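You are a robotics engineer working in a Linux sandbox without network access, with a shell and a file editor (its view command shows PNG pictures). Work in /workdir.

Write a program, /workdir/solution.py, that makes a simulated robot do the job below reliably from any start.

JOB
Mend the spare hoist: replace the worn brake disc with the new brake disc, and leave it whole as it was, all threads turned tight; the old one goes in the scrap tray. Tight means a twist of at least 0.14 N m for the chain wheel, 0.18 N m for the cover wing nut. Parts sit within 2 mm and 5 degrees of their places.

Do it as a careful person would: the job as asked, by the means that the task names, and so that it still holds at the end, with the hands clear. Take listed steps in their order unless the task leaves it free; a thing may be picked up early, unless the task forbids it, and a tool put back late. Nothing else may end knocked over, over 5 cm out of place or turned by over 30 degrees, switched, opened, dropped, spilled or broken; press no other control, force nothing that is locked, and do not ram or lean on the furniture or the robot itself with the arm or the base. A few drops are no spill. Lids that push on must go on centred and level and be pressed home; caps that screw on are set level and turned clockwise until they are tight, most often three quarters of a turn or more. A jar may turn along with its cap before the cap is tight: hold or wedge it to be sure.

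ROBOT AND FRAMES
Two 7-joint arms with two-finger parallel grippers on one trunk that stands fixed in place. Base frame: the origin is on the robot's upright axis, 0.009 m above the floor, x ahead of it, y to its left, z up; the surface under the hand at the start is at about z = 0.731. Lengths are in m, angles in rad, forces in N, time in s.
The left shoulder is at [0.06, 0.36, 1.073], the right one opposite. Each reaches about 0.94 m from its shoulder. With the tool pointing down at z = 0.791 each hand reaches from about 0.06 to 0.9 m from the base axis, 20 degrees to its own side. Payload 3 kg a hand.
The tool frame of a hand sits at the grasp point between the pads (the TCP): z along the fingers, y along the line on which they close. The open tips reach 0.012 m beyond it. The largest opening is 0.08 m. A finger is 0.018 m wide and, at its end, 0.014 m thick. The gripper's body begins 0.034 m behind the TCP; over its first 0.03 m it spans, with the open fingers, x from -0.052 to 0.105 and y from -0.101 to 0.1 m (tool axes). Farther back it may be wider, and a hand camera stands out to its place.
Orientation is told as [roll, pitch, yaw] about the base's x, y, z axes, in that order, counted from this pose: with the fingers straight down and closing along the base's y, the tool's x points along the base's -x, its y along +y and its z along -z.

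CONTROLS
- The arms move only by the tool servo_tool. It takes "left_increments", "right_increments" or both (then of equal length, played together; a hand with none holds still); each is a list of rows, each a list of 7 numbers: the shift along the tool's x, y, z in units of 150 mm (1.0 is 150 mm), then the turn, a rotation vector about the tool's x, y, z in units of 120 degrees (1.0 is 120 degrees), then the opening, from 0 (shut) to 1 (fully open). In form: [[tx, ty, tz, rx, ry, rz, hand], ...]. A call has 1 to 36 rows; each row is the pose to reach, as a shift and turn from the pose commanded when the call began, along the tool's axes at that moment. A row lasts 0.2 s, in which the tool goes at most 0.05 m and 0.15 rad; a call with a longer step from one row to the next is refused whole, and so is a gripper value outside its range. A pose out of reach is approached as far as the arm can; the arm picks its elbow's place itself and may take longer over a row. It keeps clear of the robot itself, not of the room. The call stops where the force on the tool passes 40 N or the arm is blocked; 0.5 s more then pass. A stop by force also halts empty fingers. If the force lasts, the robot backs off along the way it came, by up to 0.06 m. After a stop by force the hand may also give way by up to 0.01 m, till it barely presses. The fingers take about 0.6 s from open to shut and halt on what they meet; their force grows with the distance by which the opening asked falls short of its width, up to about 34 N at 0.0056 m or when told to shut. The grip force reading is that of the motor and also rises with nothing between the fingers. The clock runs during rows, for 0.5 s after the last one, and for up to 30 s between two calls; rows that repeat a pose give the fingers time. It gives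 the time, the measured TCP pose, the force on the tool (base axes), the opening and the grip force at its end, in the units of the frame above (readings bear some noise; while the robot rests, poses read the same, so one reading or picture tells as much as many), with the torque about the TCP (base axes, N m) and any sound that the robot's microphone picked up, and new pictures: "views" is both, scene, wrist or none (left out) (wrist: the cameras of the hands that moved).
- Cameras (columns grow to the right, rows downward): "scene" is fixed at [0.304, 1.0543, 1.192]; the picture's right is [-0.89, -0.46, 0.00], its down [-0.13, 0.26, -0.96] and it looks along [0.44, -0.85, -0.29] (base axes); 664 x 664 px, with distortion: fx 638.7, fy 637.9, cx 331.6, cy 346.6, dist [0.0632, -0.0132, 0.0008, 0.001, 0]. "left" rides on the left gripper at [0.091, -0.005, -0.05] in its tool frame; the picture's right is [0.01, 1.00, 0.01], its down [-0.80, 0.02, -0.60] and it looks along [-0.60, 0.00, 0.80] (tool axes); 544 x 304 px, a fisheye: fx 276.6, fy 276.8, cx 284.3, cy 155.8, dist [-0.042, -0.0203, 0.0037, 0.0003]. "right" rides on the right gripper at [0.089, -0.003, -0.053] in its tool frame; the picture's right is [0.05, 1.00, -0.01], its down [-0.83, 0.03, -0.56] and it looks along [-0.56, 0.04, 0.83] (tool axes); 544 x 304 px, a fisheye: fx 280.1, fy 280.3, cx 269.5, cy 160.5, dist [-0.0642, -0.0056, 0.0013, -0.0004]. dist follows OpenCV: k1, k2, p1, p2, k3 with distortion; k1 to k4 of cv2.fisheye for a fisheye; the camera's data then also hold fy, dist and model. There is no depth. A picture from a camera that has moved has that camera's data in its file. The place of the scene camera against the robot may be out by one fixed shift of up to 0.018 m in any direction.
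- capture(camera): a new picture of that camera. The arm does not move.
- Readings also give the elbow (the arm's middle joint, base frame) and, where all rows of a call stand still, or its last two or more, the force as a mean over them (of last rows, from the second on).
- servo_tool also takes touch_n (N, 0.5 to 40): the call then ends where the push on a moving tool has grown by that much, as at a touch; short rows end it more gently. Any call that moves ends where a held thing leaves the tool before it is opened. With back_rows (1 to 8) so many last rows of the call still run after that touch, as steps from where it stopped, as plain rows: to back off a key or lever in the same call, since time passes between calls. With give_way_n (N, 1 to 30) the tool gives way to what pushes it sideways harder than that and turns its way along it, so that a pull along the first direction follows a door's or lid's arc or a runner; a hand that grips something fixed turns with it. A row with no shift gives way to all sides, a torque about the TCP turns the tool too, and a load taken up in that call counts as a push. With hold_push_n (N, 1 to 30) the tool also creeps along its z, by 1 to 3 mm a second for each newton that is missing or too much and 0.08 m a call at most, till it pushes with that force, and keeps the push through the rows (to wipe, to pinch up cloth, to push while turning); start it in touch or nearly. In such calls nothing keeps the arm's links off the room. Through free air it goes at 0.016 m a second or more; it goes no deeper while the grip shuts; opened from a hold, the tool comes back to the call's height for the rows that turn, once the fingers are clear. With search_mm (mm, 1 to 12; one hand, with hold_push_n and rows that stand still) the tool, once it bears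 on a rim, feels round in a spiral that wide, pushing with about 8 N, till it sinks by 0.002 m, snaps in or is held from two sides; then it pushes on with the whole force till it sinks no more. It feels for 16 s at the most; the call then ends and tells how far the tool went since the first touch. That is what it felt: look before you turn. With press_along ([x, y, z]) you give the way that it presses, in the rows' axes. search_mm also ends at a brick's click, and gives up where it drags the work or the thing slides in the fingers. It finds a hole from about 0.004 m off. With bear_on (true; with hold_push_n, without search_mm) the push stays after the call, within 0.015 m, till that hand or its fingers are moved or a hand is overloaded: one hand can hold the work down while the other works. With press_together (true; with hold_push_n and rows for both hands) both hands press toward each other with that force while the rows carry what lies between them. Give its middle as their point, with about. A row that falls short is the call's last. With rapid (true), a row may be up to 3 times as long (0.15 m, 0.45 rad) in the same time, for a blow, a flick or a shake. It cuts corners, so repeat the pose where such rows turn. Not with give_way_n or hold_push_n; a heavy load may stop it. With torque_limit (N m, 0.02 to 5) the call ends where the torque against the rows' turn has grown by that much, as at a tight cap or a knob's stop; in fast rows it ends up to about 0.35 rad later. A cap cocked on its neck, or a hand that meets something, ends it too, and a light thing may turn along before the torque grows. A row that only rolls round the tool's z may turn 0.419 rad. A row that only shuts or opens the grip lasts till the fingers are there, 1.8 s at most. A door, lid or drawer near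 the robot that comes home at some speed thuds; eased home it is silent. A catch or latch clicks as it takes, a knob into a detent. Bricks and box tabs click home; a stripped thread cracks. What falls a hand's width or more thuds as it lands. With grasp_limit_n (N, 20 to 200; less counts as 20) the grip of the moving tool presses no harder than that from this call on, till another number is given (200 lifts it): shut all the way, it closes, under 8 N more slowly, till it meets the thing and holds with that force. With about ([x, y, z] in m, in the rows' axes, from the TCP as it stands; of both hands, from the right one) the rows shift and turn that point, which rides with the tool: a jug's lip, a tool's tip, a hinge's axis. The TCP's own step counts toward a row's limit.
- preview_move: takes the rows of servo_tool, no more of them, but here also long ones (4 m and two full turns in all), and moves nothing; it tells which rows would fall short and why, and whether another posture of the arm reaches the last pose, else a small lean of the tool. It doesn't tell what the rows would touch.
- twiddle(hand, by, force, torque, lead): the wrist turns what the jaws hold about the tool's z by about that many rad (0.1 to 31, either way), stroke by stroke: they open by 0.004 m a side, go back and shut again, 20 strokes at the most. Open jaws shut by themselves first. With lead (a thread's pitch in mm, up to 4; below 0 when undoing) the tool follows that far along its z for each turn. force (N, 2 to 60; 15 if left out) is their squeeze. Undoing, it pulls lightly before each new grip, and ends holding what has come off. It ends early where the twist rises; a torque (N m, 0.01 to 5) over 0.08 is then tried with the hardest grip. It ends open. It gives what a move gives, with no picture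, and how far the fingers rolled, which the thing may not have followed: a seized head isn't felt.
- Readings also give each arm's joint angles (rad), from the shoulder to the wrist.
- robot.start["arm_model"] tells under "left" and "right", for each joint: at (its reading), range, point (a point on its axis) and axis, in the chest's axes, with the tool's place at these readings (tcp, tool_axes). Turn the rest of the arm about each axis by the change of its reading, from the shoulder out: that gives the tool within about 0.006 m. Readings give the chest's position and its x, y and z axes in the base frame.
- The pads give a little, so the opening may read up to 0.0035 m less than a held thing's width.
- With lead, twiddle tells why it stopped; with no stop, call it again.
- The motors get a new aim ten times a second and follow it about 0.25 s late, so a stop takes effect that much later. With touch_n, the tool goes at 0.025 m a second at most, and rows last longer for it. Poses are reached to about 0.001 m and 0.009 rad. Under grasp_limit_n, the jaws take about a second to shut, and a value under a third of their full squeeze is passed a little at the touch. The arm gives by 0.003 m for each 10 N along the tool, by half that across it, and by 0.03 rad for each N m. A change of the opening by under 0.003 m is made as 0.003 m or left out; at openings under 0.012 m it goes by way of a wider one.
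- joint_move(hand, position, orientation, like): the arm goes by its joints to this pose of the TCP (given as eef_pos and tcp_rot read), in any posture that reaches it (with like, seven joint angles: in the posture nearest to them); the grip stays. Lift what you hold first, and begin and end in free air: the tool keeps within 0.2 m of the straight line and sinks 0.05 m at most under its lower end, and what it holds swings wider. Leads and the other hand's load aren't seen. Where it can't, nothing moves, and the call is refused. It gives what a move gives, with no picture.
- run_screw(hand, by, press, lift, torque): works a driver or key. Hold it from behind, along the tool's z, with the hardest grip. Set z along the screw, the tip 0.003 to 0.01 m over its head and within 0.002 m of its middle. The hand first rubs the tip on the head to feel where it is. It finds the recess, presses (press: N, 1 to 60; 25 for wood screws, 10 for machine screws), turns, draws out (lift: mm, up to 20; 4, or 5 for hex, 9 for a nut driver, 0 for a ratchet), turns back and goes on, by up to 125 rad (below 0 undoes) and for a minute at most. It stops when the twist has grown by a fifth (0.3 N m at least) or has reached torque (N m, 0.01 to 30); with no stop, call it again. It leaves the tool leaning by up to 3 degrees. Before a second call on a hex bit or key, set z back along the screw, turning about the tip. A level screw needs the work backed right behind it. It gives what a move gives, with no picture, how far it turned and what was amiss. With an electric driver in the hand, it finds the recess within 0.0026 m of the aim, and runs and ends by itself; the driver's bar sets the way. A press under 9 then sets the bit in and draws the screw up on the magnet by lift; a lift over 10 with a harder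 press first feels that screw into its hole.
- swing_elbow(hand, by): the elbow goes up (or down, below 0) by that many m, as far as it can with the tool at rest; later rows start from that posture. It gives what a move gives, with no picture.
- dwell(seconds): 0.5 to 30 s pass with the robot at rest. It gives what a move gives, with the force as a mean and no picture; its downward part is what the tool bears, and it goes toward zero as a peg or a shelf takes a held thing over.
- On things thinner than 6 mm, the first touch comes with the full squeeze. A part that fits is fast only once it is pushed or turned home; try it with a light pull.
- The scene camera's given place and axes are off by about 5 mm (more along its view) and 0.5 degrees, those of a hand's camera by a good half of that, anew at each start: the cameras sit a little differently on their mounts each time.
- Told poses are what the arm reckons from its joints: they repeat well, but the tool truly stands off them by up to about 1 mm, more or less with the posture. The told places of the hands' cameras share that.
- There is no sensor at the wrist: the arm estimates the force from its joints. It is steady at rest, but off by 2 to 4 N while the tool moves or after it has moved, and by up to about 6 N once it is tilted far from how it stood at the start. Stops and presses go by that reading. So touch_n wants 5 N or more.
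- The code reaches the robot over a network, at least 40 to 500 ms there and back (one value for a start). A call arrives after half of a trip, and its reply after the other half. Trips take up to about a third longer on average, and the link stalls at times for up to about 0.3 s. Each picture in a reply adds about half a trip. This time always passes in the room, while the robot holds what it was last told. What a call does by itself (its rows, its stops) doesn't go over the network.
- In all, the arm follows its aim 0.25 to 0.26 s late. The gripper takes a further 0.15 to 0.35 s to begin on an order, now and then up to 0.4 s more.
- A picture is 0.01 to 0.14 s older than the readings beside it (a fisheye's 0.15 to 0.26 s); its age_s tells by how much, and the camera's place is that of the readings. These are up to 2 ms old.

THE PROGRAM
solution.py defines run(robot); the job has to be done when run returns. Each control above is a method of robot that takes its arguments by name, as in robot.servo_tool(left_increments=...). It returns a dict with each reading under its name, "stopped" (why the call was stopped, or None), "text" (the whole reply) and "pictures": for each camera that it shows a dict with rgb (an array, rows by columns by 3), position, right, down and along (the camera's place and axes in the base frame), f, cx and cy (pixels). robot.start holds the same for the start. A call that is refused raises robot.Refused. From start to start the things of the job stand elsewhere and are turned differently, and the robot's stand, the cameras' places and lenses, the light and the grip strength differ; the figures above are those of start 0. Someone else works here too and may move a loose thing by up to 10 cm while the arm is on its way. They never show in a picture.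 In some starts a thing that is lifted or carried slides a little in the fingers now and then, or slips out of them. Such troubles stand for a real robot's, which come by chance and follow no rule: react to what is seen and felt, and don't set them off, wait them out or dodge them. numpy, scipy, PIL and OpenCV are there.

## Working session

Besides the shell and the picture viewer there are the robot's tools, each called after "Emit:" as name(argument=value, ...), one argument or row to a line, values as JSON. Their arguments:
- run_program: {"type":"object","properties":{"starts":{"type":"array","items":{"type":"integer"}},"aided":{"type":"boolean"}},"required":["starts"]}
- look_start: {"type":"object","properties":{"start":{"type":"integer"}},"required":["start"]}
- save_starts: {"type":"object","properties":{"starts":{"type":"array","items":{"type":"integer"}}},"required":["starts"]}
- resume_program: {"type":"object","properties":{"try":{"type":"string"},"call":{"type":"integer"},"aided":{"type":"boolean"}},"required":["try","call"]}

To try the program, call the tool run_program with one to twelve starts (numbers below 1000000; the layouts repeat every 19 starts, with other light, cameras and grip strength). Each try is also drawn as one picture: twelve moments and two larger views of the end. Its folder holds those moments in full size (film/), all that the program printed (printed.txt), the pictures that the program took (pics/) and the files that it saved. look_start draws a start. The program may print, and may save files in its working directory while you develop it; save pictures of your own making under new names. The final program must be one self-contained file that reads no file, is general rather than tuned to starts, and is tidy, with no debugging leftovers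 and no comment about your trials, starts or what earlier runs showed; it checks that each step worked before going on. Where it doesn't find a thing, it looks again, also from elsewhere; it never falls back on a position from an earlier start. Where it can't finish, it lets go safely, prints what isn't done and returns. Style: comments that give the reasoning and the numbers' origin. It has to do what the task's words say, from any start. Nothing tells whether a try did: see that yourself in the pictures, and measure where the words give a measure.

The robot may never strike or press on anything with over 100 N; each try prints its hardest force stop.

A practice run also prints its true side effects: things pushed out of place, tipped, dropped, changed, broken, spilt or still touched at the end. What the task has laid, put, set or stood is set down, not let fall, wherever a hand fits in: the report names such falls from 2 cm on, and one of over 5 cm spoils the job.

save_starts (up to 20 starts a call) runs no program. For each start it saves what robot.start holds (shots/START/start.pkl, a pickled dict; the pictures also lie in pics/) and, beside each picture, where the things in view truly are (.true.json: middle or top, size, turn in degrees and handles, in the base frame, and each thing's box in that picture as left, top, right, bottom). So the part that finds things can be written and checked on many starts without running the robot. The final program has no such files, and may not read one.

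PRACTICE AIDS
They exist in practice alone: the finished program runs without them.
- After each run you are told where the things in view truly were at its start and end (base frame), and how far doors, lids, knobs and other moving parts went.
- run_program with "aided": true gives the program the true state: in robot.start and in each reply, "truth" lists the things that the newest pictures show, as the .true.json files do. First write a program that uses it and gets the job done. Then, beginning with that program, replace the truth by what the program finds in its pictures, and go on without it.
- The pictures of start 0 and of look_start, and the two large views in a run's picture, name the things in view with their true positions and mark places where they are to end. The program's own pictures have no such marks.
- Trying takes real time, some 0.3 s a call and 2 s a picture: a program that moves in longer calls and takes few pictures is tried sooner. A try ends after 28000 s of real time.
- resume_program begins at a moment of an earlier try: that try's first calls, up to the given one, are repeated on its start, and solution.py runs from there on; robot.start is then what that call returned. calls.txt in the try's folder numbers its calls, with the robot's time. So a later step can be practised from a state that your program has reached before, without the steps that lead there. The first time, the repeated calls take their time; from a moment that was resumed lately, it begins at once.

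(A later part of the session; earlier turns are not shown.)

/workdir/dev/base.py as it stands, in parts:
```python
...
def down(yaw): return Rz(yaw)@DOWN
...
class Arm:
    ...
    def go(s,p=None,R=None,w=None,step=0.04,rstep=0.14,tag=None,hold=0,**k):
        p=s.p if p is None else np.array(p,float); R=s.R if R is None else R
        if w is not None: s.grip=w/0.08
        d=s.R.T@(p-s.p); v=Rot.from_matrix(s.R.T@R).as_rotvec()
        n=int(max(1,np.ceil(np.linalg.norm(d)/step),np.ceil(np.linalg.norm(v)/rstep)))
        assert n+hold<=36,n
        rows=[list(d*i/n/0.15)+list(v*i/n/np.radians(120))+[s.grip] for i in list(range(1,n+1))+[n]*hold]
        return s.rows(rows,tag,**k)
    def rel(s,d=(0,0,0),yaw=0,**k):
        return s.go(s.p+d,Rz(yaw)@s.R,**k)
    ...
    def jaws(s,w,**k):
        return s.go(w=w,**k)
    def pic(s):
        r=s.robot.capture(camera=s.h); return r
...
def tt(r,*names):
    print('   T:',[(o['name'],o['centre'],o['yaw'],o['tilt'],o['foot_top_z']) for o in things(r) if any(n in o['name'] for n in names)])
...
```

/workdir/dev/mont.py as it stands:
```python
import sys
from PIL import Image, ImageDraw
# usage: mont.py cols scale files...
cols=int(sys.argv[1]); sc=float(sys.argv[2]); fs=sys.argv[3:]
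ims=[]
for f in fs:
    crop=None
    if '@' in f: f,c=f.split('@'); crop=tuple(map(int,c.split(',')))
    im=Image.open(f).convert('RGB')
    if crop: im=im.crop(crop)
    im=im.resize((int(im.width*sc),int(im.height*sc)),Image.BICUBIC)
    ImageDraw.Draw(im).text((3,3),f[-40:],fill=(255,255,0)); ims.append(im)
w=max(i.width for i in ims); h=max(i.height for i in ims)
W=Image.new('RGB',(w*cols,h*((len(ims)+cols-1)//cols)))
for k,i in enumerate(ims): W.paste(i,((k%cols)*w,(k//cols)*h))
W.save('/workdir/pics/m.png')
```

Emit:
resume_program(
  try="005_start0",
  call=166,
  aided=true,
)

```text
start 0: the program ran to its end; ended at 454 s after 84 calls; force stops 0; side effects: none; picture: runs/006_start0/film.png
truly, at the start (base frame, m): bronze backing ring middle [0.732, 0.133, 0.819], turned -85.0 degrees; ratchet middle [0.732, 0.133, 0.826], turned -85.0 degrees; new brake disc middle [0.721, 0.386, 0.75], turned 64.0 degrees; hoist cover middle [0.732, 0.133, 0.868], turned -85.0 degrees; chain wheel middle [0.732, 0.133, 0.853], turned -85.0 degrees; cover wing nut middle [0.726, 0.195, 0.873], turned 176.0 degrees; cover wing nut middle [0.738, 0.071, 0.872], turned -91.0 degrees; worn brake disc middle [0.732, 0.133, 0.833], turned -85.0 degrees; hoist scrap top [0.646, -0.1, 0.735], turned -69.0 degrees; scrap tray middle [0.646, -0.1, 0.745], turned -69.0 degrees
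truly, at the end (base frame, m): bronze backing ring middle [0.732, 0.133, 0.819], turned -85.0 degrees; ratchet middle [0.732, 0.133, 0.826], turned -85.0 degrees; new brake disc middle [0.721, 0.386, 0.75], turned 64.0 degrees; hoist cover middle [0.531, 0.38, 0.752], turned -84.0 degrees; chain wheel middle [0.499, -0.001, 0.748], turned 107.0 degrees; shaft cap middle [0.551, 0.089, 0.738], turned -84.0 degrees; cover wing nut middle [0.55, 0.25, 0.74], turned -87.0 degrees; cover wing nut middle [0.548, 0.168, 0.74], turned -85.0 degrees; worn brake disc middle [0.732, 0.133, 0.833], turned -85.0 degrees; hoist scrap top [0.646, -0.1, 0.735], turned -69.0 degrees; scrap tray middle [0.646, -0.1, 0.745], turned -69.0 degrees; disc rest middle [0.724, 0.385, 0.739], turned -105.0 degrees; hoist leaflet middle [0.958, 0.471, 0.87], turned -89.0 degrees
[-0.002, 0.002, 1.639] F=[2.4, 2.8, -0.6] T=[-0.09, -0.26, 0.02] w=0.0346 ff=34.2 ['left: [5.934, -0.524]']
   T: [('chain wheel', [0.732, 0.133, 0.856], 139.0, 0, [0.84, 0.873])]
pull t=371.1 stop=None pos=[0.7322, 0.133, 0.8748] rot=[-0.002, 0.002, 1.643] F=[8.1, -1.4, -4.9] T=[-0.09, 0.12, -0.05] w=0.0346 ff=34.1 ['left: [5.934, -0.524]']
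   T: [('chain wheel', [0.732, 0.133, 0.858], -131.0, 0, [0.841, 0.874])]
pull t=379.9 stop=None pos=[0.7322, 0.1328, 0.8759] rot=[-0.002, 0.004, 1.648] F=[8.2, -1.6, -5.1] T=[-0.13, -0.33, -0.05] w=0.0346 ff=31.4 ['left: [5.934, -0.524]']
   T: [('chain wheel', [0.732, 0.133, 0.859], -41.0, 0, [0.843, 0.876])]
pull t=388.7 stop=None pos=[0.7322, 0.1334, 0.8777] rot=[0.0, 0.004, 1.647] F=[3.6, 0.6, -2.5] T=[-0.04, -0.05, 0.04] w=0.0346 ff=31.5 ['left: [5.934, -0.524]']
   T: [('chain wheel', [0.732, 0.133, 0.861], 49.0, 0, [0.844, 0.877])]
pull t=397.9 stop=None pos=[0.7322, 0.135, 0.8793] rot=[0.0, -0.001, 1.642] F=[6.0, 2.3, -3.1] T=[-0.07, -0.57, 0.0] w=0.0357 ff=34.4 ['left: [5.934, -0.524]']
   T: [('chain wheel', [0.732, 0.133, 0.862], 153.0, 0, [0.846, 0.879])]
pull t=406.7 stop=None pos=[0.7318, 0.1339, 0.8799] rot=[-0.004, 0.0, 1.639] F=[5.4, 1.2, -3.8] T=[-0.13, -0.04, -0.07] w=0.0346 ff=33.8 ['left: [5.934, -0.524]']
   T: [('chain wheel', [0.731, 0.133, 0.863], -102.0, 0, [0.847, 0.88])]
pull t=415.3 stop=None pos=[0.7316, 0.1341, 0.8811] rot=[-0.002, 0.0, 1.639] F=[2.5, 3.1, -3.8] T=[-0.06, -0.14, -0.02] w=0.0355 ff=34.2 ['left: [5.934, -0.524]']
   T: [('chain wheel', [0.731, 0.133, 0.864], 27.0, 0, [0.847, 0.881])]
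pull t=423.9 stop=None pos=[0.7316, 0.1338, 0.8832] rot=[0.0, 0.0, 1.644] F=[3.7, 2.3, -3.7] T=[-0.13, 0.01, -0.09] w=0.0353 ff=33.7 ['left: [5.934, -0.524]']
   T: [('chain wheel', [0.731, 0.133, 0.865], -155.0, 1, [0.848, 0.882])]
lift t=427.0 stop=None pos=[0.7309, 0.1331, 0.9155] rot=[0.003, 0.002, 1.641] F=[1.1, 0.7, -3.8] T=[-0.13, 0.02, -0.07] w=0.0351 ff=34.5 ['left: [5.76, -0.524]']
over t=433.1 stop=None pos=[0.5004, 0.0002, 0.7804] rot=[0.0, 0.0, -0.003] F=[0.0, -0.7, -2.1] T=[0.08, -0.14, -0.03] w=0.0351 ff=33.6 ['left: [5.061, -2.094]']
touch t=435.8 stop=stopped in row 10 (left hand): the force pos=[0.5005, -0.0007, 0.7654] rot=[0.0, 0.002, -0.005] F=[0.0, -0.5, -1.0] T=[-0.01, -0.06, -0.06] w=0.0349 ff=34.2 ['left: [5.061, -2.094]']
   T: [('chain wheel', [0.499, -0.001, 0.748], 107.0, 0, [0.731, 0.764])]
   T: [('chain wheel', [0.499, -0.001, 0.748], 107.0, 0, [0.731, 0.764])]
```

```bash
cd /workdir; d=$(ls -d runs/* | tail -1); echo $d; cat $d/printed.txt | cut -c1-200; python3 dev/mont.py 3 1.2 $(ls $d/pics/*left.png | tail -n 12)
```

```text
runs/006_start0
cap t=314.1 stop=None pos=[0.7312, 0.1329, 0.8838] rot=[-0.004, 0.005, 0.0] F=[0.3, 0.2, 1.7] T=[0.06, 0.01, -0.03] w=0.04 ff=0.1 ['left: [4.363, -2.094]']
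shut t=315.4 stop=None pos=[0.7316, 0.134, 0.8839] rot=[-0.002, 0.005, 0.0] F=[-1.1, 1.7, 2.1] T=[0.11, 0.09, -0.04] w=0.0218 ff=34.0 ['left: [4.363, -2.094]']
   T: []
pull t=316.7 stop=None pos=[0.7316, 0.134, 0.8839] rot=[-0.002, 0.005, 0.0] F=[-0.6, 1.7, 0.3] T=[0.1, 0.08, -0.04] w=0.0218 ff=34.0 ['left: [4.363, -2.094]']
   T: [('shaft cap', [0.732, 0.133, 0.877], -84.0, 0, [0.87, 0.884])]
pull t=317.9 stop=None pos=[0.7316, 0.134, 0.8839] rot=[-0.002, 0.007, 0.0] F=[0.0, 1.8, -4.4] T=[0.12, 0.05, -0.05] w=0.0218 ff=34.5 ['left: [4.363, -2.094]']
   T: [('shaft cap', [0.732, 0.133, 0.877], -84.0, 0, [0.87, 0.884])]
pull t=318.9 stop=None pos=[0.7316, 0.134, 0.8839] rot=[-0.003, 0.007, 0.0] F=[0.2, 2.0, -6.9] T=[0.12, 0.06, -0.04] w=0.0218 ff=33.4 ['left: [4.363, -2.094]']
   T: [('shaft cap', [0.732, 0.133, 0.877], -84.0, 0, [0.87, 0.884])]
pull t=320.0 stop=None pos=[0.7317, 0.1335, 0.8918] rot=[-0.003, 0.003, 0.001] F=[-4.6, 3.3, -0.3] T=[0.03, -0.08, -0.06] w=0.0218 ff=34.2 ['left: [4.363, -2.094]', 'heard: pop']
   T: [('shaft cap', [0.732, 0.133, 0.885], -84.0, 0, [0.877, 0.892])]
pull t=321.1 stop=None pos=[0.7332, 0.1318, 0.8938] rot=[-0.007, 0.0, 0.0] F=[0.6, 1.0, 4.1] T=[-0.16, -0.06, -0.01] w=0.0218 ff=33.8 ['left: [4.363, -2.094]']
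   T: [('shaft cap', [0.733, 0.131, 0.887], -84.0, 0, [0.879, 0.894])]
pull t=322.2 stop=None pos=[0.7327, 0.1324, 0.8938] rot=[-0.005, 0.003, 0.0] F=[1.6, 1.0, 4.2] T=[-0.08, 0.1, 0.03] w=0.0218 ff=33.7 ['left: [4.363, -2.094]']
   T: [('shaft cap', [0.733, 0.132, 0.887], -84.0, 0, [0.879, 0.894])]
pull t=323.2 stop=None pos=[0.7323, 0.1329, 0.8939] rot=[-0.003, 0.005, 0.0] F=[0.6, -0.3, 2.1] T=[0.07, 0.02, -0.06] w=0.0218 ff=33.5 ['left: [4.363, -2.094]']
   T: [('shaft cap', [0.732, 0.132, 0.887], -84.0, 0, [0.88, 0.894])]
pull t=324.3 stop=None pos=[0.7326, 0.133, 0.896] rot=[-0.005, 0.003, 0.0] F=[0.9, -0.2, 0.9] T=[0.04, 0.05, -0.1] w=0.0218 ff=34.2 ['left: [4.363, -2.094]']
   T: [('shaft cap', [0.732, 0.132, 0.889], -84.0, 0, [0.882, 0.896])]
pull t=325.4 stop=None pos=[0.7321, 0.133, 0.8969] rot=[-0.003, 0.005, 0.0] F=[1.2, 0.4, 0.4] T=[-0.05, 0.12, -0.07] w=0.0218 ff=33.7 ['left: [4.363, -2.094]']
   T: [('shaft cap', [0.732, 0.132, 0.89], -84.0, 0, [0.883, 0.897])]
pull t=326.4 stop=None pos=[0.7323, 0.133, 0.8986] rot=[-0.003, 0.005, 0.0] F=[1.5, 0.5, 0.1] T=[0.0, 0.17, -0.09] w=0.0218 ff=34.1 ['left: [4.363, -2.094]']
   T: [('shaft cap', [0.732, 0.132, 0.891], -84.0, 0, [0.884, 0.898])]
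over t=331.3 stop=None pos=[0.5507, 0.0903, 0.7592] rot=[-0.003, -0.003, 0.002] F=[0.2, 0.8, 1.6] T=[-0.18, -0.11, -0.05] w=0.0218 ff=33.7 ['left: [4.887, -2.269]']
touch t=334.2 stop=stopped in row 11 (left hand): the force pos=[0.5506, 0.09, 0.745] rot=[-0.003, -0.002, 0.004] F=[0.2, -0.1, 0.9] T=[0.07, -0.06, 0.05] w=0.0218 ff=34.0 ['left: [4.887, -2.269]']
   T: [('shaft cap', [0.551, 0.089, 0.738], -84.0, 0, [0.731, 0.745])]
   T: [('shaft cap', [0.551, 0.089, 0.738], -84.0, 0, [0.731, 0.745])]
hub t=347.0 stop=None pos=[0.731, 0.1326, 0.8694] rot=[0.0, 0.0, -1.503] F=[-0.7, 0.8, 2.5] T=[-0.14, -0.25, -0.04] w=0.0548 ff=0.0 ['left: [2.793, -3.665]']
shut t=348.8 stop=None pos=[0.7323, 0.1328, 0.8695] rot=[0.0, -0.005, -1.503] F=[2.1, 0.3, 3.9] T=[-0.11, -0.11, -0.02] w=0.0357 ff=33.9 ['left: [2.793, -3.665]']
pull t=353.4 stop=None pos=[0.7321, 0.1349, 0.8727] rot=[0.0, 0.0, 1.64] F=[1.8, 1.5, 0.4] T=[0.06, -0.11, -0.12] w=0.0357 ff=34.3 ['left: [5.934, -0.524]']
   T: [('chain wheel', [0.732, 0.133, 0.856], 95.0, 0, [0.839, 0.872])]
pull t=362.3 stop=None pos=[0.7321, 0.1343, 0.8735] rot=[-0.002, 0.002, 1.639] F=[2.4, 2.8, -0.6] T=[-0.09, -0.26, 0.02] w=0.0346 ff=34.2 ['left: [5.934, -0.524]']
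   T: [('chain wheel', [0.732, 0.133, 0.856], 139.0, 0, [0.84, 0.873])]
pull t=371.1 stop=None pos=[0.7322, 0.133, 0.8748] rot=[-0.002, 0.002, 1.643] F=[8.1, -1.4, -4.9] T=[-0.09, 0.12, -0.05] w=0.0346 ff=34.1 ['left: [5.934, -0.524]']
   T: [('chain wheel', [0.732, 0.133, 0.858], -131.0, 0, [0.841, 0.874])]
pull t=379.9 stop=None pos=[0.7322, 0.1328, 0.8759] rot=[-0.002, 0.004, 1.648] F=[8.2, -1.6, -5.1] T=[-0.13, -0.33, -0.05] w=0.0346 ff=31.4 ['left: [5.934, -0.524]']
   T: [('chain wheel', [0.732, 0.133, 0.859], -41.0, 0, [0.843, 0.876])]
pull t=388.7 stop=None pos=[0.7322, 0.1334, 0.8777] rot=[0.0, 0.004, 1.647] F=[3.6, 0.6, -2.5] T=[-0.04, -0.05, 0.04] w=0.0346 ff=31.5 ['left: [5.934, -0.524]']
   T: [('chain wheel', [0.732, 0.133, 0.861], 49.0, 0, [0.844, 0.877])]
pull t=397.9 stop=None pos=[0.7322, 0.135, 0.8793] rot=[0.0, -0.001, 1.642] F=[6.0, 2.3, -3.1] T=[-0.07, -0.57, 0.0] w=0.0357 ff=34.4 ['left: [5.934, -0.524]']
   T: [('chain wheel', [0.732, 0.133, 0.862], 153.0, 0, [0.846, 0.879])]
pull t=406.7 stop=None pos=[0.7318, 0.1339, 0.8799] rot=[-0.004, 0.0, 1.639] F=[5.4, 1.2, -3.8] T=[-0.13, -0.04, -0.07] w=0.0346 ff=33.8 ['left: [5.934, -0.524]']
   T: [('chain wheel', [0.731, 0.133, 0.863], -102.0, 0, [0.847, 0.88])]
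pull t=415.3 stop=None pos=[0.7316, 0.1341, 0.8811] rot=[-0.002, 0.0, 1.639] F=[2.5, 3.1, -3.8] T=[-0.06, -0.14, -0.02] w=0.0355 ff=34.2 ['left: [5.934, -0.524]']
   T: [('chain wheel', [0.731, 0.133, 0.864], 27.0, 0, [0.847, 0.881])]
pull t=423.9 stop=None pos=[0.7316, 0.1338, 0.8832] rot=[0.0, 0.0, 1.644] F=[3.7, 2.3, -3.7] T=[-0.13, 0.01, -0.09] w=0.0353 ff=33.7 ['left: [5.934, -0.524]']
   T: [('chain wheel', [0.731, 0.133, 0.865], -155.0, 1, [0.848, 0.882])]
lift t=427.0 stop=None pos=[0.7309, 0.1331, 0.9155] rot=[0.003, 0.002, 1.641] F=[1.1, 0.7, -3.8] T=[-0.13, 0.02, -0.07] w=0.0351 ff=34.5 ['left: [5.76, -0.524]']
over t=433.1 stop=None pos=[0.5004, 0.0002, 0.7804] rot=[0.0, 0.0, -0.003] F=[0.0, -0.7, -2.1] T=[0.08, -0.14, -0.03] w=0.0351 ff=33.6 ['left: [5.061, -2.094]']
touch t=435.8 stop=stopped in row 10 (left hand): the force pos=[0.5005, -0.0007, 0.7654] rot=[0.0, 0.002, -0.005] F=[0.0, -0.5, -1.0] T=[-0.01, -0.06, -0.06] w=0.0349 ff=34.2 ['left: [5.061, -2.094]'
   T: [('chain wheel', [0.499, -0.001, 0.748], 107.0, 0, [0.731, 0.764])]
   T: [('chain wheel', [0.499, -0.001, 0.748], 107.0, 0, [0.731, 0.764])]
```

View /workdir/pics/m.png

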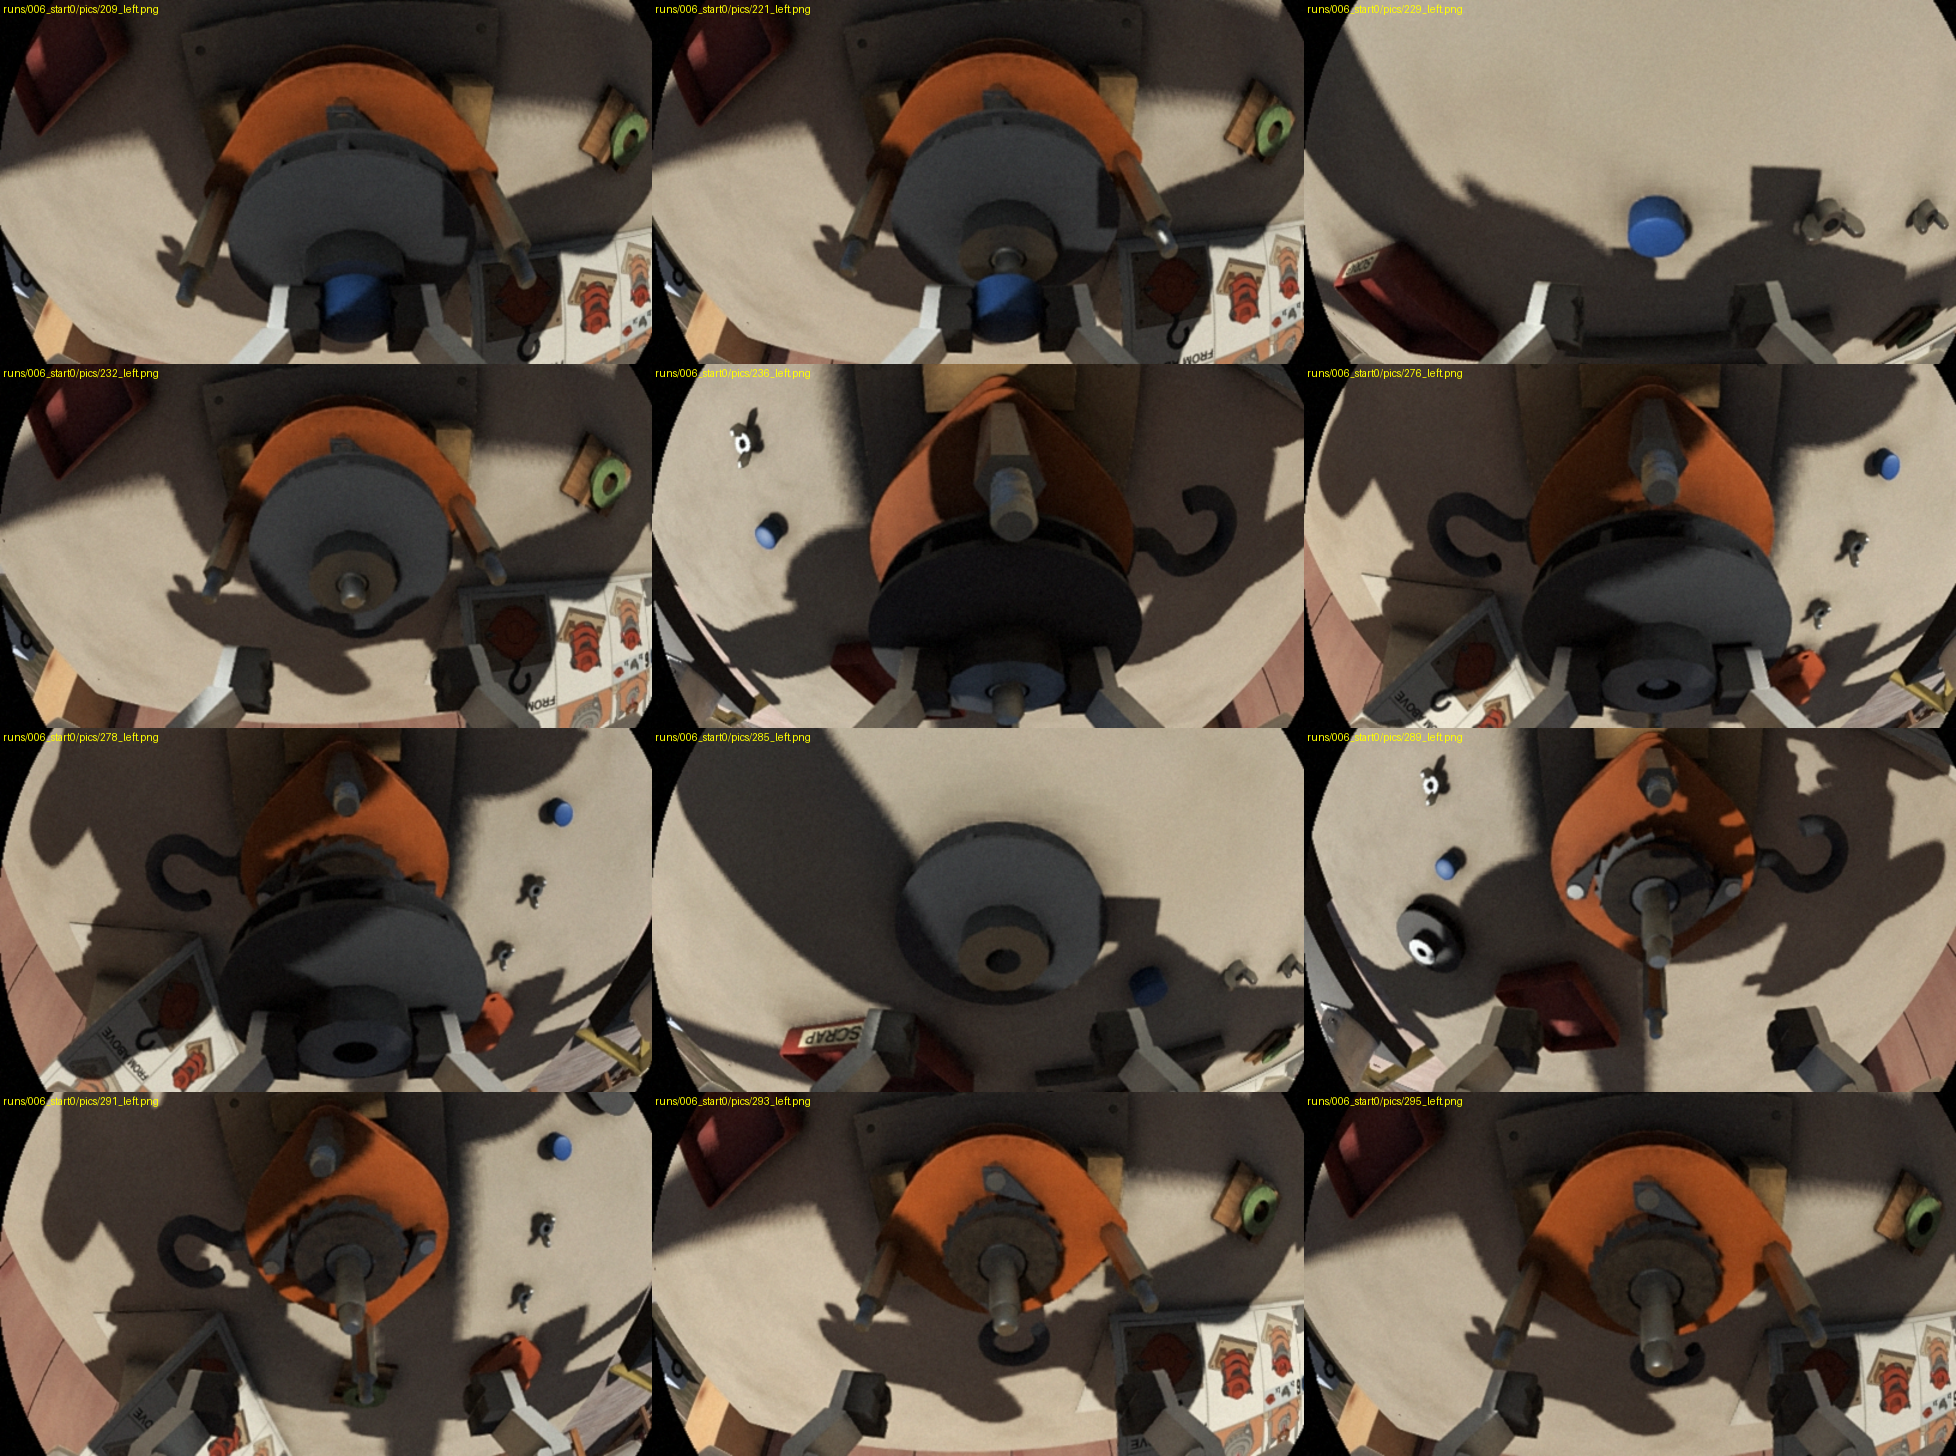

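```bash
cd /workdir; tail -1 runs/006_start0/calls.txt; cat > dev/e1.py <<'E'
def tilted(yaw,t): return down(yaw)@Rot.from_euler('y',-t).as_matrix()
def run(robot):
    L=Arm(robot,'left')
    c=np.array([0.7317,0.133])
    y=-0.7
    L.go([*c,0.90],down(y),w=0.066,hold=2)
    L.go([*c,0.86],down(y),hold=2)
    r=L.rel([0,0,-0.025],touch_n=5,step=0.002,tag='touch'); L.pic(); robot.capture(camera='scene')
    r=L.jaws(0,tag='shut'); tt(r,'worn','ratchet');L.pic()
    L.jaws(0.066)
    L.go([*c,0.91],down(y))
    # shaft top with shut fingers
    L.jaws(0); L.go([*c,0.90],down(y),hold=2); L.rel([0,0,-0.025],touch_n=5,step=0.002,tag='shaft top'); L.go([*c,0.91],down(y))
    L.go([0.7263,0.1952,0.90],down(y),hold=2); L.rel([0,0,-0.025],touch_n=5,step=0.002,tag='stud top'); L.rel([0,0,0.02]); L.go([*c,0.91],down(y),w=0.066)
    t=np.radians(25)
    R=tilted(y,t); print(R)
    off=R@np.array([0.004,0,0.012])
    L.go(np.array([*c,0.90])-off,R,hold=2)
    L.go(np.array([*c,0.845])-off,R,hold=2,tag='low',touch_n=8); L.pic()
    r=L.rel([0,0,-0.025],touch_n=5,step=0.002,tag='touch'); print(L.p+off); L.pic(); robot.capture(camera='scene')
    r=L.jaws(0,tag='shut'); tt(r,'worn','ratchet');L.pic()
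E
cat dev/base.py dev/e1.py > solution.py
```

```text
250 454.3 s capture
```

Emit:
resume_program(
  try="006_start0",
  call=249,
  aided=true,
)

```text
start 0: the program ran to its end; ended at 488 s after 25 calls; force stops 0; side effects: hoist disc worn is still touched; picture: runs/007_start0/film.png
truly, at the start (base frame, m): bronze backing ring middle [0.732, 0.133, 0.819], turned -85.0 degrees; ratchet middle [0.732, 0.133, 0.826], turned -85.0 degrees; new brake disc middle [0.721, 0.386, 0.75], turned 64.0 degrees; hoist cover middle [0.732, 0.133, 0.868], turned -85.0 degrees; chain wheel middle [0.732, 0.133, 0.853], turned -85.0 degrees; cover wing nut middle [0.726, 0.195, 0.873], turned 176.0 degrees; cover wing nut middle [0.738, 0.071, 0.872], turned -91.0 degrees; worn brake disc middle [0.732, 0.133, 0.833], turned -85.0 degrees; hoist scrap top [0.646, -0.1, 0.735], turned -69.0 degrees; scrap tray middle [0.646, -0.1, 0.745], turned -69.0 degrees
truly, at the end (base frame, m): bronze backing ring middle [0.732, 0.133, 0.819], turned -85.0 degrees; ratchet middle [0.732, 0.133, 0.826], turned -85.0 degrees; new brake disc middle [0.721, 0.386, 0.75], turned 64.0 degrees; hoist cover middle [0.531, 0.38, 0.752], turned -84.0 degrees; chain wheel middle [0.499, -0.001, 0.748], turned 107.0 degrees; shaft cap middle [0.551, 0.089, 0.738], turned -84.0 degrees; cover wing nut middle [0.55, 0.25, 0.74], turned -87.0 degrees; cover wing nut middle [0.548, 0.168, 0.74], turned -85.0 degrees; worn brake disc middle [0.731, 0.133, 0.833], turned -85.0 degrees; hoist scrap top [0.646, -0.1, 0.735], turned -69.0 degrees; scrap tray middle [0.646, -0.1, 0.745], turned -69.0 degrees; disc rest middle [0.724, 0.385, 0.739], turned -105.0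 degrees; hoist leaflet middle [0.958, 0.471, 0.87], turned -89.0 degrees
touch t=460.3 stop=stopped in row 10 (left hand): the force pos=[0.7321, 0.1334, 0.8463] rot=[0.005, -0.002, -0.702] F=[-0.6, -0.6, 2.4] T=[0.06, -0.08, -0.04] w=0.0659 ff=0.0 ['left: [3.665, -2.793]']
shut t=462.8 stop=None pos=[0.7321, 0.1334, 0.8463] rot=[0.005, -0.002, -0.702] F=[-0.2, -1.0, 2.2] T=[0.08, -0.04, -0.05] w=0.0502 ff=34.0 ['left: [3.665, -2.793]']
   T: [('ratchet', [0.732, 0.133, 0.826], -85.0, 0, [0.822, 0.83]), ('worn brake disc', [0.731, 0.133, 0.833], -85.0, 0, [0.83, 0.836])]
shaft top t=470.4 stop=stopped in row 7 (left hand): the force  pos=[0.7316, 0.1334, 0.8926] rot=[-0.002, 0.0, -0.702] F=[-0.6, 0.7, 1.7] T=[-0.21, -0.2, 0.12] w=0.0 ff=24.2 ['left: [3.665, -2.793]']
stud top t=475.2 stop=stopped in row 9 (left hand): the force  pos=[0.7265, 0.1946, 0.888] rot=[0.0, -0.002, -0.701] F=[0.8, -0.3, 1.5] T=[0.09, -0.06, 0.0] w=0.0 ff=24.0 ['left: [3.665, -2.967]']
[[-0.69318243  0.64421769  0.32323628]
 [ 0.58385951  0.76484219 -0.27225816]
 [-0.42261826  0.         -0.90630779]]
low t=482.8 stop=None pos=[0.7307, 0.134, 0.8576] rot=[0.002, -0.44, -0.703] F=[0.0, 0.2, 0.7] T=[-0.16, -0.18, 0.06] w=0.066 ff=0.2 ['left: [3.84, -3.316]']
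touch t=485.6 stop=stopped in row 10 (left hand): the force pos=[0.7311, 0.1345, 0.8435] rot=[0.002, -0.44, -0.703] F=[0.6, -1.0, 1.9] T=[-0.04, 0.07, -0.03] w=0.066 ff=0.1 ['left: [3.84, -3.316]']
[0.73220611 0.13356834 0.83093383]
shut t=487.9 stop=None pos=[0.731, 0.1346, 0.8434] rot=[0.002, -0.438, -0.703] F=[0.6, -0.8, 1.8] T=[-0.05, 0.08, -0.03] w=0.0504 ff=33.4 ['left: [3.84, -3.316]']
   T: [('ratchet', [0.732, 0.133, 0.826], -85.0, 0, [0.822, 0.83]), ('worn brake disc', [0.731, 0.133, 0.833], -85.0, 0, [0.83, 0.836])]
```

```bash
cd /workdir; d=$(ls -d runs/* | tail -1); echo $d; cat $d/printed.txt | cut -c1-200; python3 dev/mont.py 3 1.2 $(ls $d/pics/*left.png | tail -n 5) $(ls $d/pics/*scene.png | tail -n 2 | sed 's/$/@200,220,560,470/')
```

```text
runs/007_start0
touch t=460.3 stop=stopped in row 10 (left hand): the force pos=[0.7321, 0.1334, 0.8463] rot=[0.005, -0.002, -0.702] F=[-0.6, -0.6, 2.4] T=[0.06, -0.08, -0.04] w=0.0659 ff=0.0 ['left: [3.665, -2.793]'
shut t=462.8 stop=None pos=[0.7321, 0.1334, 0.8463] rot=[0.005, -0.002, -0.702] F=[-0.2, -1.0, 2.2] T=[0.08, -0.04, -0.05] w=0.0502 ff=34.0 ['left: [3.665, -2.793]']
   T: [('ratchet', [0.732, 0.133, 0.826], -85.0, 0, [0.822, 0.83]), ('worn brake disc', [0.731, 0.133, 0.833], -85.0, 0, [0.83, 0.836])]
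shaft top t=470.4 stop=stopped in row 7 (left hand): the force  pos=[0.7316, 0.1334, 0.8926] rot=[-0.002, 0.0, -0.702] F=[-0.6, 0.7, 1.7] T=[-0.21, -0.2, 0.12] w=0.0 ff=24.2 ['left: [3.665, -2.793]']
stud top t=475.2 stop=stopped in row 9 (left hand): the force  pos=[0.7265, 0.1946, 0.888] rot=[0.0, -0.002, -0.701] F=[0.8, -0.3, 1.5] T=[0.09, -0.06, 0.0] w=0.0 ff=24.0 ['left: [3.665, -2.967]']
[[-0.69318243  0.64421769  0.32323628]
 [ 0.58385951  0.76484219 -0.27225816]
 [-0.42261826  0.         -0.90630779]]
low t=482.8 stop=None pos=[0.7307, 0.134, 0.8576] rot=[0.002, -0.44, -0.703] F=[0.0, 0.2, 0.7] T=[-0.16, -0.18, 0.06] w=0.066 ff=0.2 ['left: [3.84, -3.316]']
touch t=485.6 stop=stopped in row 10 (left hand): the force pos=[0.7311, 0.1345, 0.8435] rot=[0.002, -0.44, -0.703] F=[0.6, -1.0, 1.9] T=[-0.04, 0.07, -0.03] w=0.066 ff=0.1 ['left: [3.84, -3.316]']
[0.73220611 0.13356834 0.83093383]
shut t=487.9 stop=None pos=[0.731, 0.1346, 0.8434] rot=[0.002, -0.438, -0.703] F=[0.6, -0.8, 1.8] T=[-0.05, 0.08, -0.03] w=0.0504 ff=33.4 ['left: [3.84, -3.316]']
   T: [('ratchet', [0.732, 0.133, 0.826], -85.0, 0, [0.822, 0.83]), ('worn brake disc', [0.731, 0.133, 0.833], -85.0, 0, [0.83, 0.836])]
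```

View /workdir/pics/m.png

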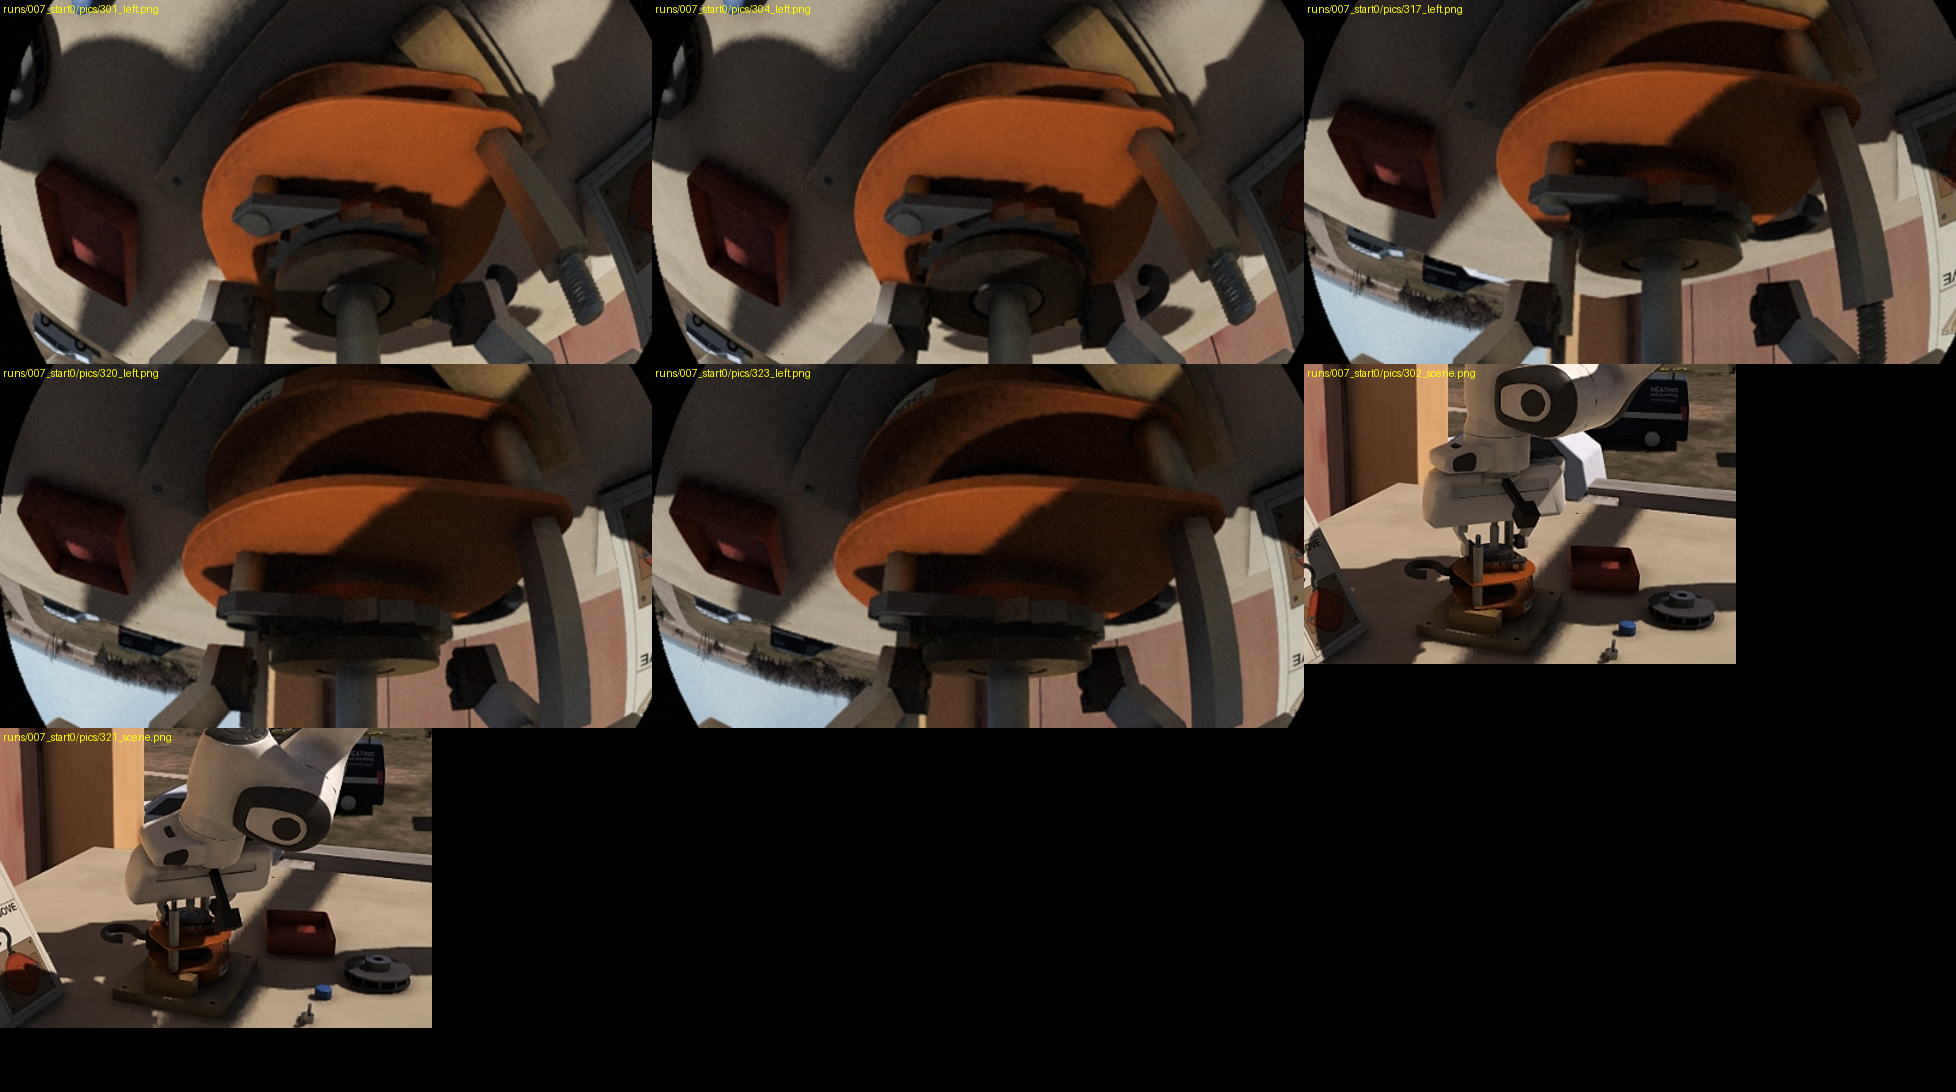

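```bash
cd /workdir; cat >> dev/base.py <<'E'
def tilted(yaw,t): return down(yaw)@Rot.from_euler('y',t).as_matrix()
E
cat > dev/e1.py <<'E'
def run(robot):
    L=Arm(robot,'left'); A=Arm(robot,'right')
    c=np.array([0.7317,0.133])
    t=np.radians(33)
    L.go([0.6,0.3,0.98],down(-1.5));L.go([0.6,0.35,0.98],tilted(-3.05,t),tag='L')
    R=tilted(np.pi+0.087,t)
    A.go([0.6,-0.1,0.98],down(1.6));A.go([0.6,-0.1,0.98],R,tag='R')
    off=R@np.array([-0.007,0,0.012])
    A.go(np.array([*c,0.91])-off,R,hold=2,w=0.036,tag='over');A.pic()
    A.go(np.array([*c,0.85])-off,R,hold=2,tag='low',touch_n=8); A.pic()
    r=A.rel([0,0,-0.025],touch_n=5,step=0.002,tag='touch'); print(A.p+off); z0=(A.p+off)[2]
    A.go(np.array([*c,z0+0.003])-off,R); A.jaws(0.058,tag='open')
    r=A.rel([0,0,-0.012],touch_n=5,step=0.002,tag='touch'); print(A.p+off); A.pic(); robot.capture(camera='scene')
    A.rel([0,0,0.001])
    r=A.jaws(0,tag='shut'); tt(r,'worn','ratchet')
    r=A.rel([0,0,0.012],step=0.003,tag='lift'); tt(r,'worn','ratchet');A.pic()
    r=A.rel([0,0,0.06],step=0.02,tag='lift'); tt(r,'worn','ratchet');A.pic()
    A.go([0.646,-0.1,0.92],R)
    A.go([0.646,-0.1,0.77],R,touch_n=8,tag='tray'); A.pic()
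    r=A.rel([0,0,-0.03],touch_n=5,step=0.003,tag='touch'); tt(r,'worn','scrap tray')
    A.jaws(0.062); A.rel([0,0,0.06]); r=A.pic(); tt(r,'worn','scrap tray')
    A.go([0.5,-0.3,1.0],R)
    R=tilted(-np.pi+0.087,t)
    d=np.array([0.721,0.386])
    L.go(np.array([*d,0.80])-off,R,hold=2,w=0.036,tag='over');L.pic()
    L.go(np.array([*d,0.765])-off,R,hold=2)
    r=L.rel([0,0,-0.025],touch_n=5,step=0.002,tag='touch'); print(L.p+off); z0=(L.p+off)[2]
    L.go(np.array([*d,z0+0.004])-off,R); L.jaws(0.07)
    L.go(np.array([*d,z0-0.005])-off,R,hold=2)
    r=L.jaws(0,tag='shut'); tt(r,'new');L.pic(); print(L.p+off)
    L.go(np.array([*d,0.91])-off,R)
    r=L.go(np.array([*c,0.91])-off,R,hold=2); r=L.pic(); tt(r,'new');print(L.p+off)
    r=L.go(np.array([*c,0.845])-off,R,hold=2,touch_n=8); r=L.pic(); tt(r,'new');print(L.p+off)
    r=L.rel([0,0,-0.02],touch_n=5,step=0.002,tag='touch'); print(L.p+off); tt(r,'new');L.pic()
E
cat dev/base.py dev/e1.py > solution.py
```

```text
(no output)
```

Emit:
resume_program(
  try="006_start0",
  call=249,
  aided=true,
)

```text
start 0: the program ran to its end; ended at 526 s after 44 calls; force stops 0; side effects: hoist disc is still touched; picture: runs/008_start0/film.png
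truly, at the start (base frame, m): bronze backing ring middle [0.732, 0.133, 0.819], turned -85.0 degrees; ratchet middle [0.732, 0.133, 0.826], turned -85.0 degrees; new brake disc middle [0.721, 0.386, 0.75], turned 64.0 degrees; hoist cover middle [0.732, 0.133, 0.868], turned -85.0 degrees; chain wheel middle [0.732, 0.133, 0.853], turned -85.0 degrees; cover wing nut middle [0.726, 0.195, 0.873], turned 176.0 degrees; cover wing nut middle [0.738, 0.071, 0.872], turned -91.0 degrees; worn brake disc middle [0.732, 0.133, 0.833], turned -85.0 degrees; hoist scrap top [0.646, -0.1, 0.735], turned -69.0 degrees; scrap tray middle [0.646, -0.1, 0.745], turned -69.0 degrees
truly, at the end (base frame, m): bronze backing ring middle [0.732, 0.133, 0.819], turned -85.0 degrees; ratchet middle [0.732, 0.133, 0.826], turned -85.0 degrees; new brake disc middle [0.732, 0.133, 0.833], turned 64.0 degrees; hoist cover middle [0.531, 0.38, 0.752], turned -84.0 degrees; chain wheel middle [0.499, -0.001, 0.748], turned 107.0 degrees; shaft cap middle [0.551, 0.089, 0.738], turned -84.0 degrees; cover wing nut middle [0.55, 0.25, 0.74], turned -87.0 degrees; cover wing nut middle [0.548, 0.168, 0.74], turned -85.0 degrees; worn brake disc middle [0.646, -0.101, 0.738], turned -84.0 degrees; hoist scrap top [0.646, -0.1, 0.735], turned -69.0 degrees; scrap tray middle [0.646, -0.1, 0.745], turned -69.0 degrees; disc rest middle [0.724, 0.385, 0.739], turned -105.0 degrees; hoist leaflet middle [0.958, 0.471, 0.87], turned -89.0 degrees
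n brake disc', [0.731, 0.132, 0.833], -84.0, 0, [0.83, 0.836])]
lift t=484.6 stop=None pos=[0.731, 0.1323, 0.8545] rot=[0.0, 0.578, -3.054] F=[2.2, 1.6, 0.6] T=[-0.13, 0.13, -0.12] w=0.0519 ff=34.1 ['right: [4.887, -1.745]']
   T: [('ratchet', [0.732, 0.133, 0.826], -85.0, 0, [0.822, 0.83]), ('worn brake disc', [0.732, 0.132, 0.845], -84.0, 0, [0.842, 0.848])]
lift t=486.3 stop=None pos=[0.7309, 0.1319, 0.9145] rot=[0.0, 0.578, -3.053] F=[0.5, -0.1, 1.9] T=[-0.1, 0.07, -0.09] w=0.0519 ff=33.6 ['right: [4.887, -1.571]']
   T: [('ratchet', [0.732, 0.133, 0.826], -85.0, 0, [0.822, 0.83]), ('worn brake disc', [0.732, 0.132, 0.905], -84.0, 0, [0.902, 0.908])]
tray t=495.3 stop=None pos=[0.6455, -0.0999, 0.7703] rot=[-0.002, 0.576, -3.053] F=[-1.0, 2.6, 3.0] T=[-0.3, -0.13, -0.22] w=0.0518 ff=33.8 ['right: [3.316, -3.84]']
touch t=498.1 stop=stopped in row 9 (right hand): the force pos=[0.6457, -0.1005, 0.75] rot=[-0.002, 0.576, -3.053] F=[0.5, 0.4, 1.9] T=[0.01, 0.06, 0.02] w=0.0518 ff=33.9 ['right: [3.84, -3.84]']
   T: [('worn brake disc', [0.646, -0.101, 0.74], -84.0, 1, [0.737, 0.744]), ('scrap tray', [0.646, -0.1, 0.745], -69.0, 0, [0.731, 0.76])]
   T: [('worn brake disc', [0.646, -0.101, 0.738], -84.0, 0, [0.735, 0.741]), ('scrap tray', [0.646, -0.1, 0.745], -69.0, 0, [0.731, 0.76])]
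over t=506.0 stop=None pos=[0.7194, 0.3857, 0.8132] rot=[-0.004, 0.578, -3.051] F=[2.5, 0.1, 1.6] T=[-0.18, 0.18, 0.04] w=0.0361 ff=0.0 ['left: [1.92, -6.283]']
touch t=509.7 stop=stopped in row 8 (left hand): the force  pos=[0.7208, 0.3854, 0.7693] rot=[0.005, 0.573, -3.056] F=[0.2, 1.4, 0.6] T=[-0.24, -0.06, 0.02] w=0.0361 ff=0.1 ['left: [2.269, -6.283]']
[0.72146246 0.38545778 0.75542348]
shut t=514.9 stop=None pos=[0.7198, 0.3857, 0.7647] rot=[-0.004, 0.569, -3.051] F=[0.7, 0.7, 1.7] T=[-0.22, 0.07, -0.03] w=0.0516 ff=34.1 ['left: [2.269, -6.283]']
   T: [('new brake disc', [0.721, 0.384, 0.75], 64.0, 0, [0.748, 0.753])]
[0.72046246 0.38575778 0.75082348]
   T: [('new brake disc', [0.731, 0.131, 0.909], 64.0, 0, [0.906, 0.912])]
[0.73136246 0.13225778 0.90972348]
   T: [('new brake disc', [0.731, 0.132, 0.844], 64.0, 0, [0.841, 0.847])]
[0.73146246 0.13375778 0.84442348]
touch t=525.7 stop=stopped in row 8 (left hand): the force  pos=[0.7315, 0.1336, 0.8477] rot=[0.0, 0.576, -3.056] F=[1.0, -0.1, 1.5] T=[-0.28, 0.07, 0.1] w=0.0516 ff=34.0 ['left: [1.92, -5.411]']
[0.73216246 0.13365778 0.83382348]
   T: [('new brake disc', [0.732, 0.133, 0.833], 64.0, 0, [0.83, 0.836])]
```

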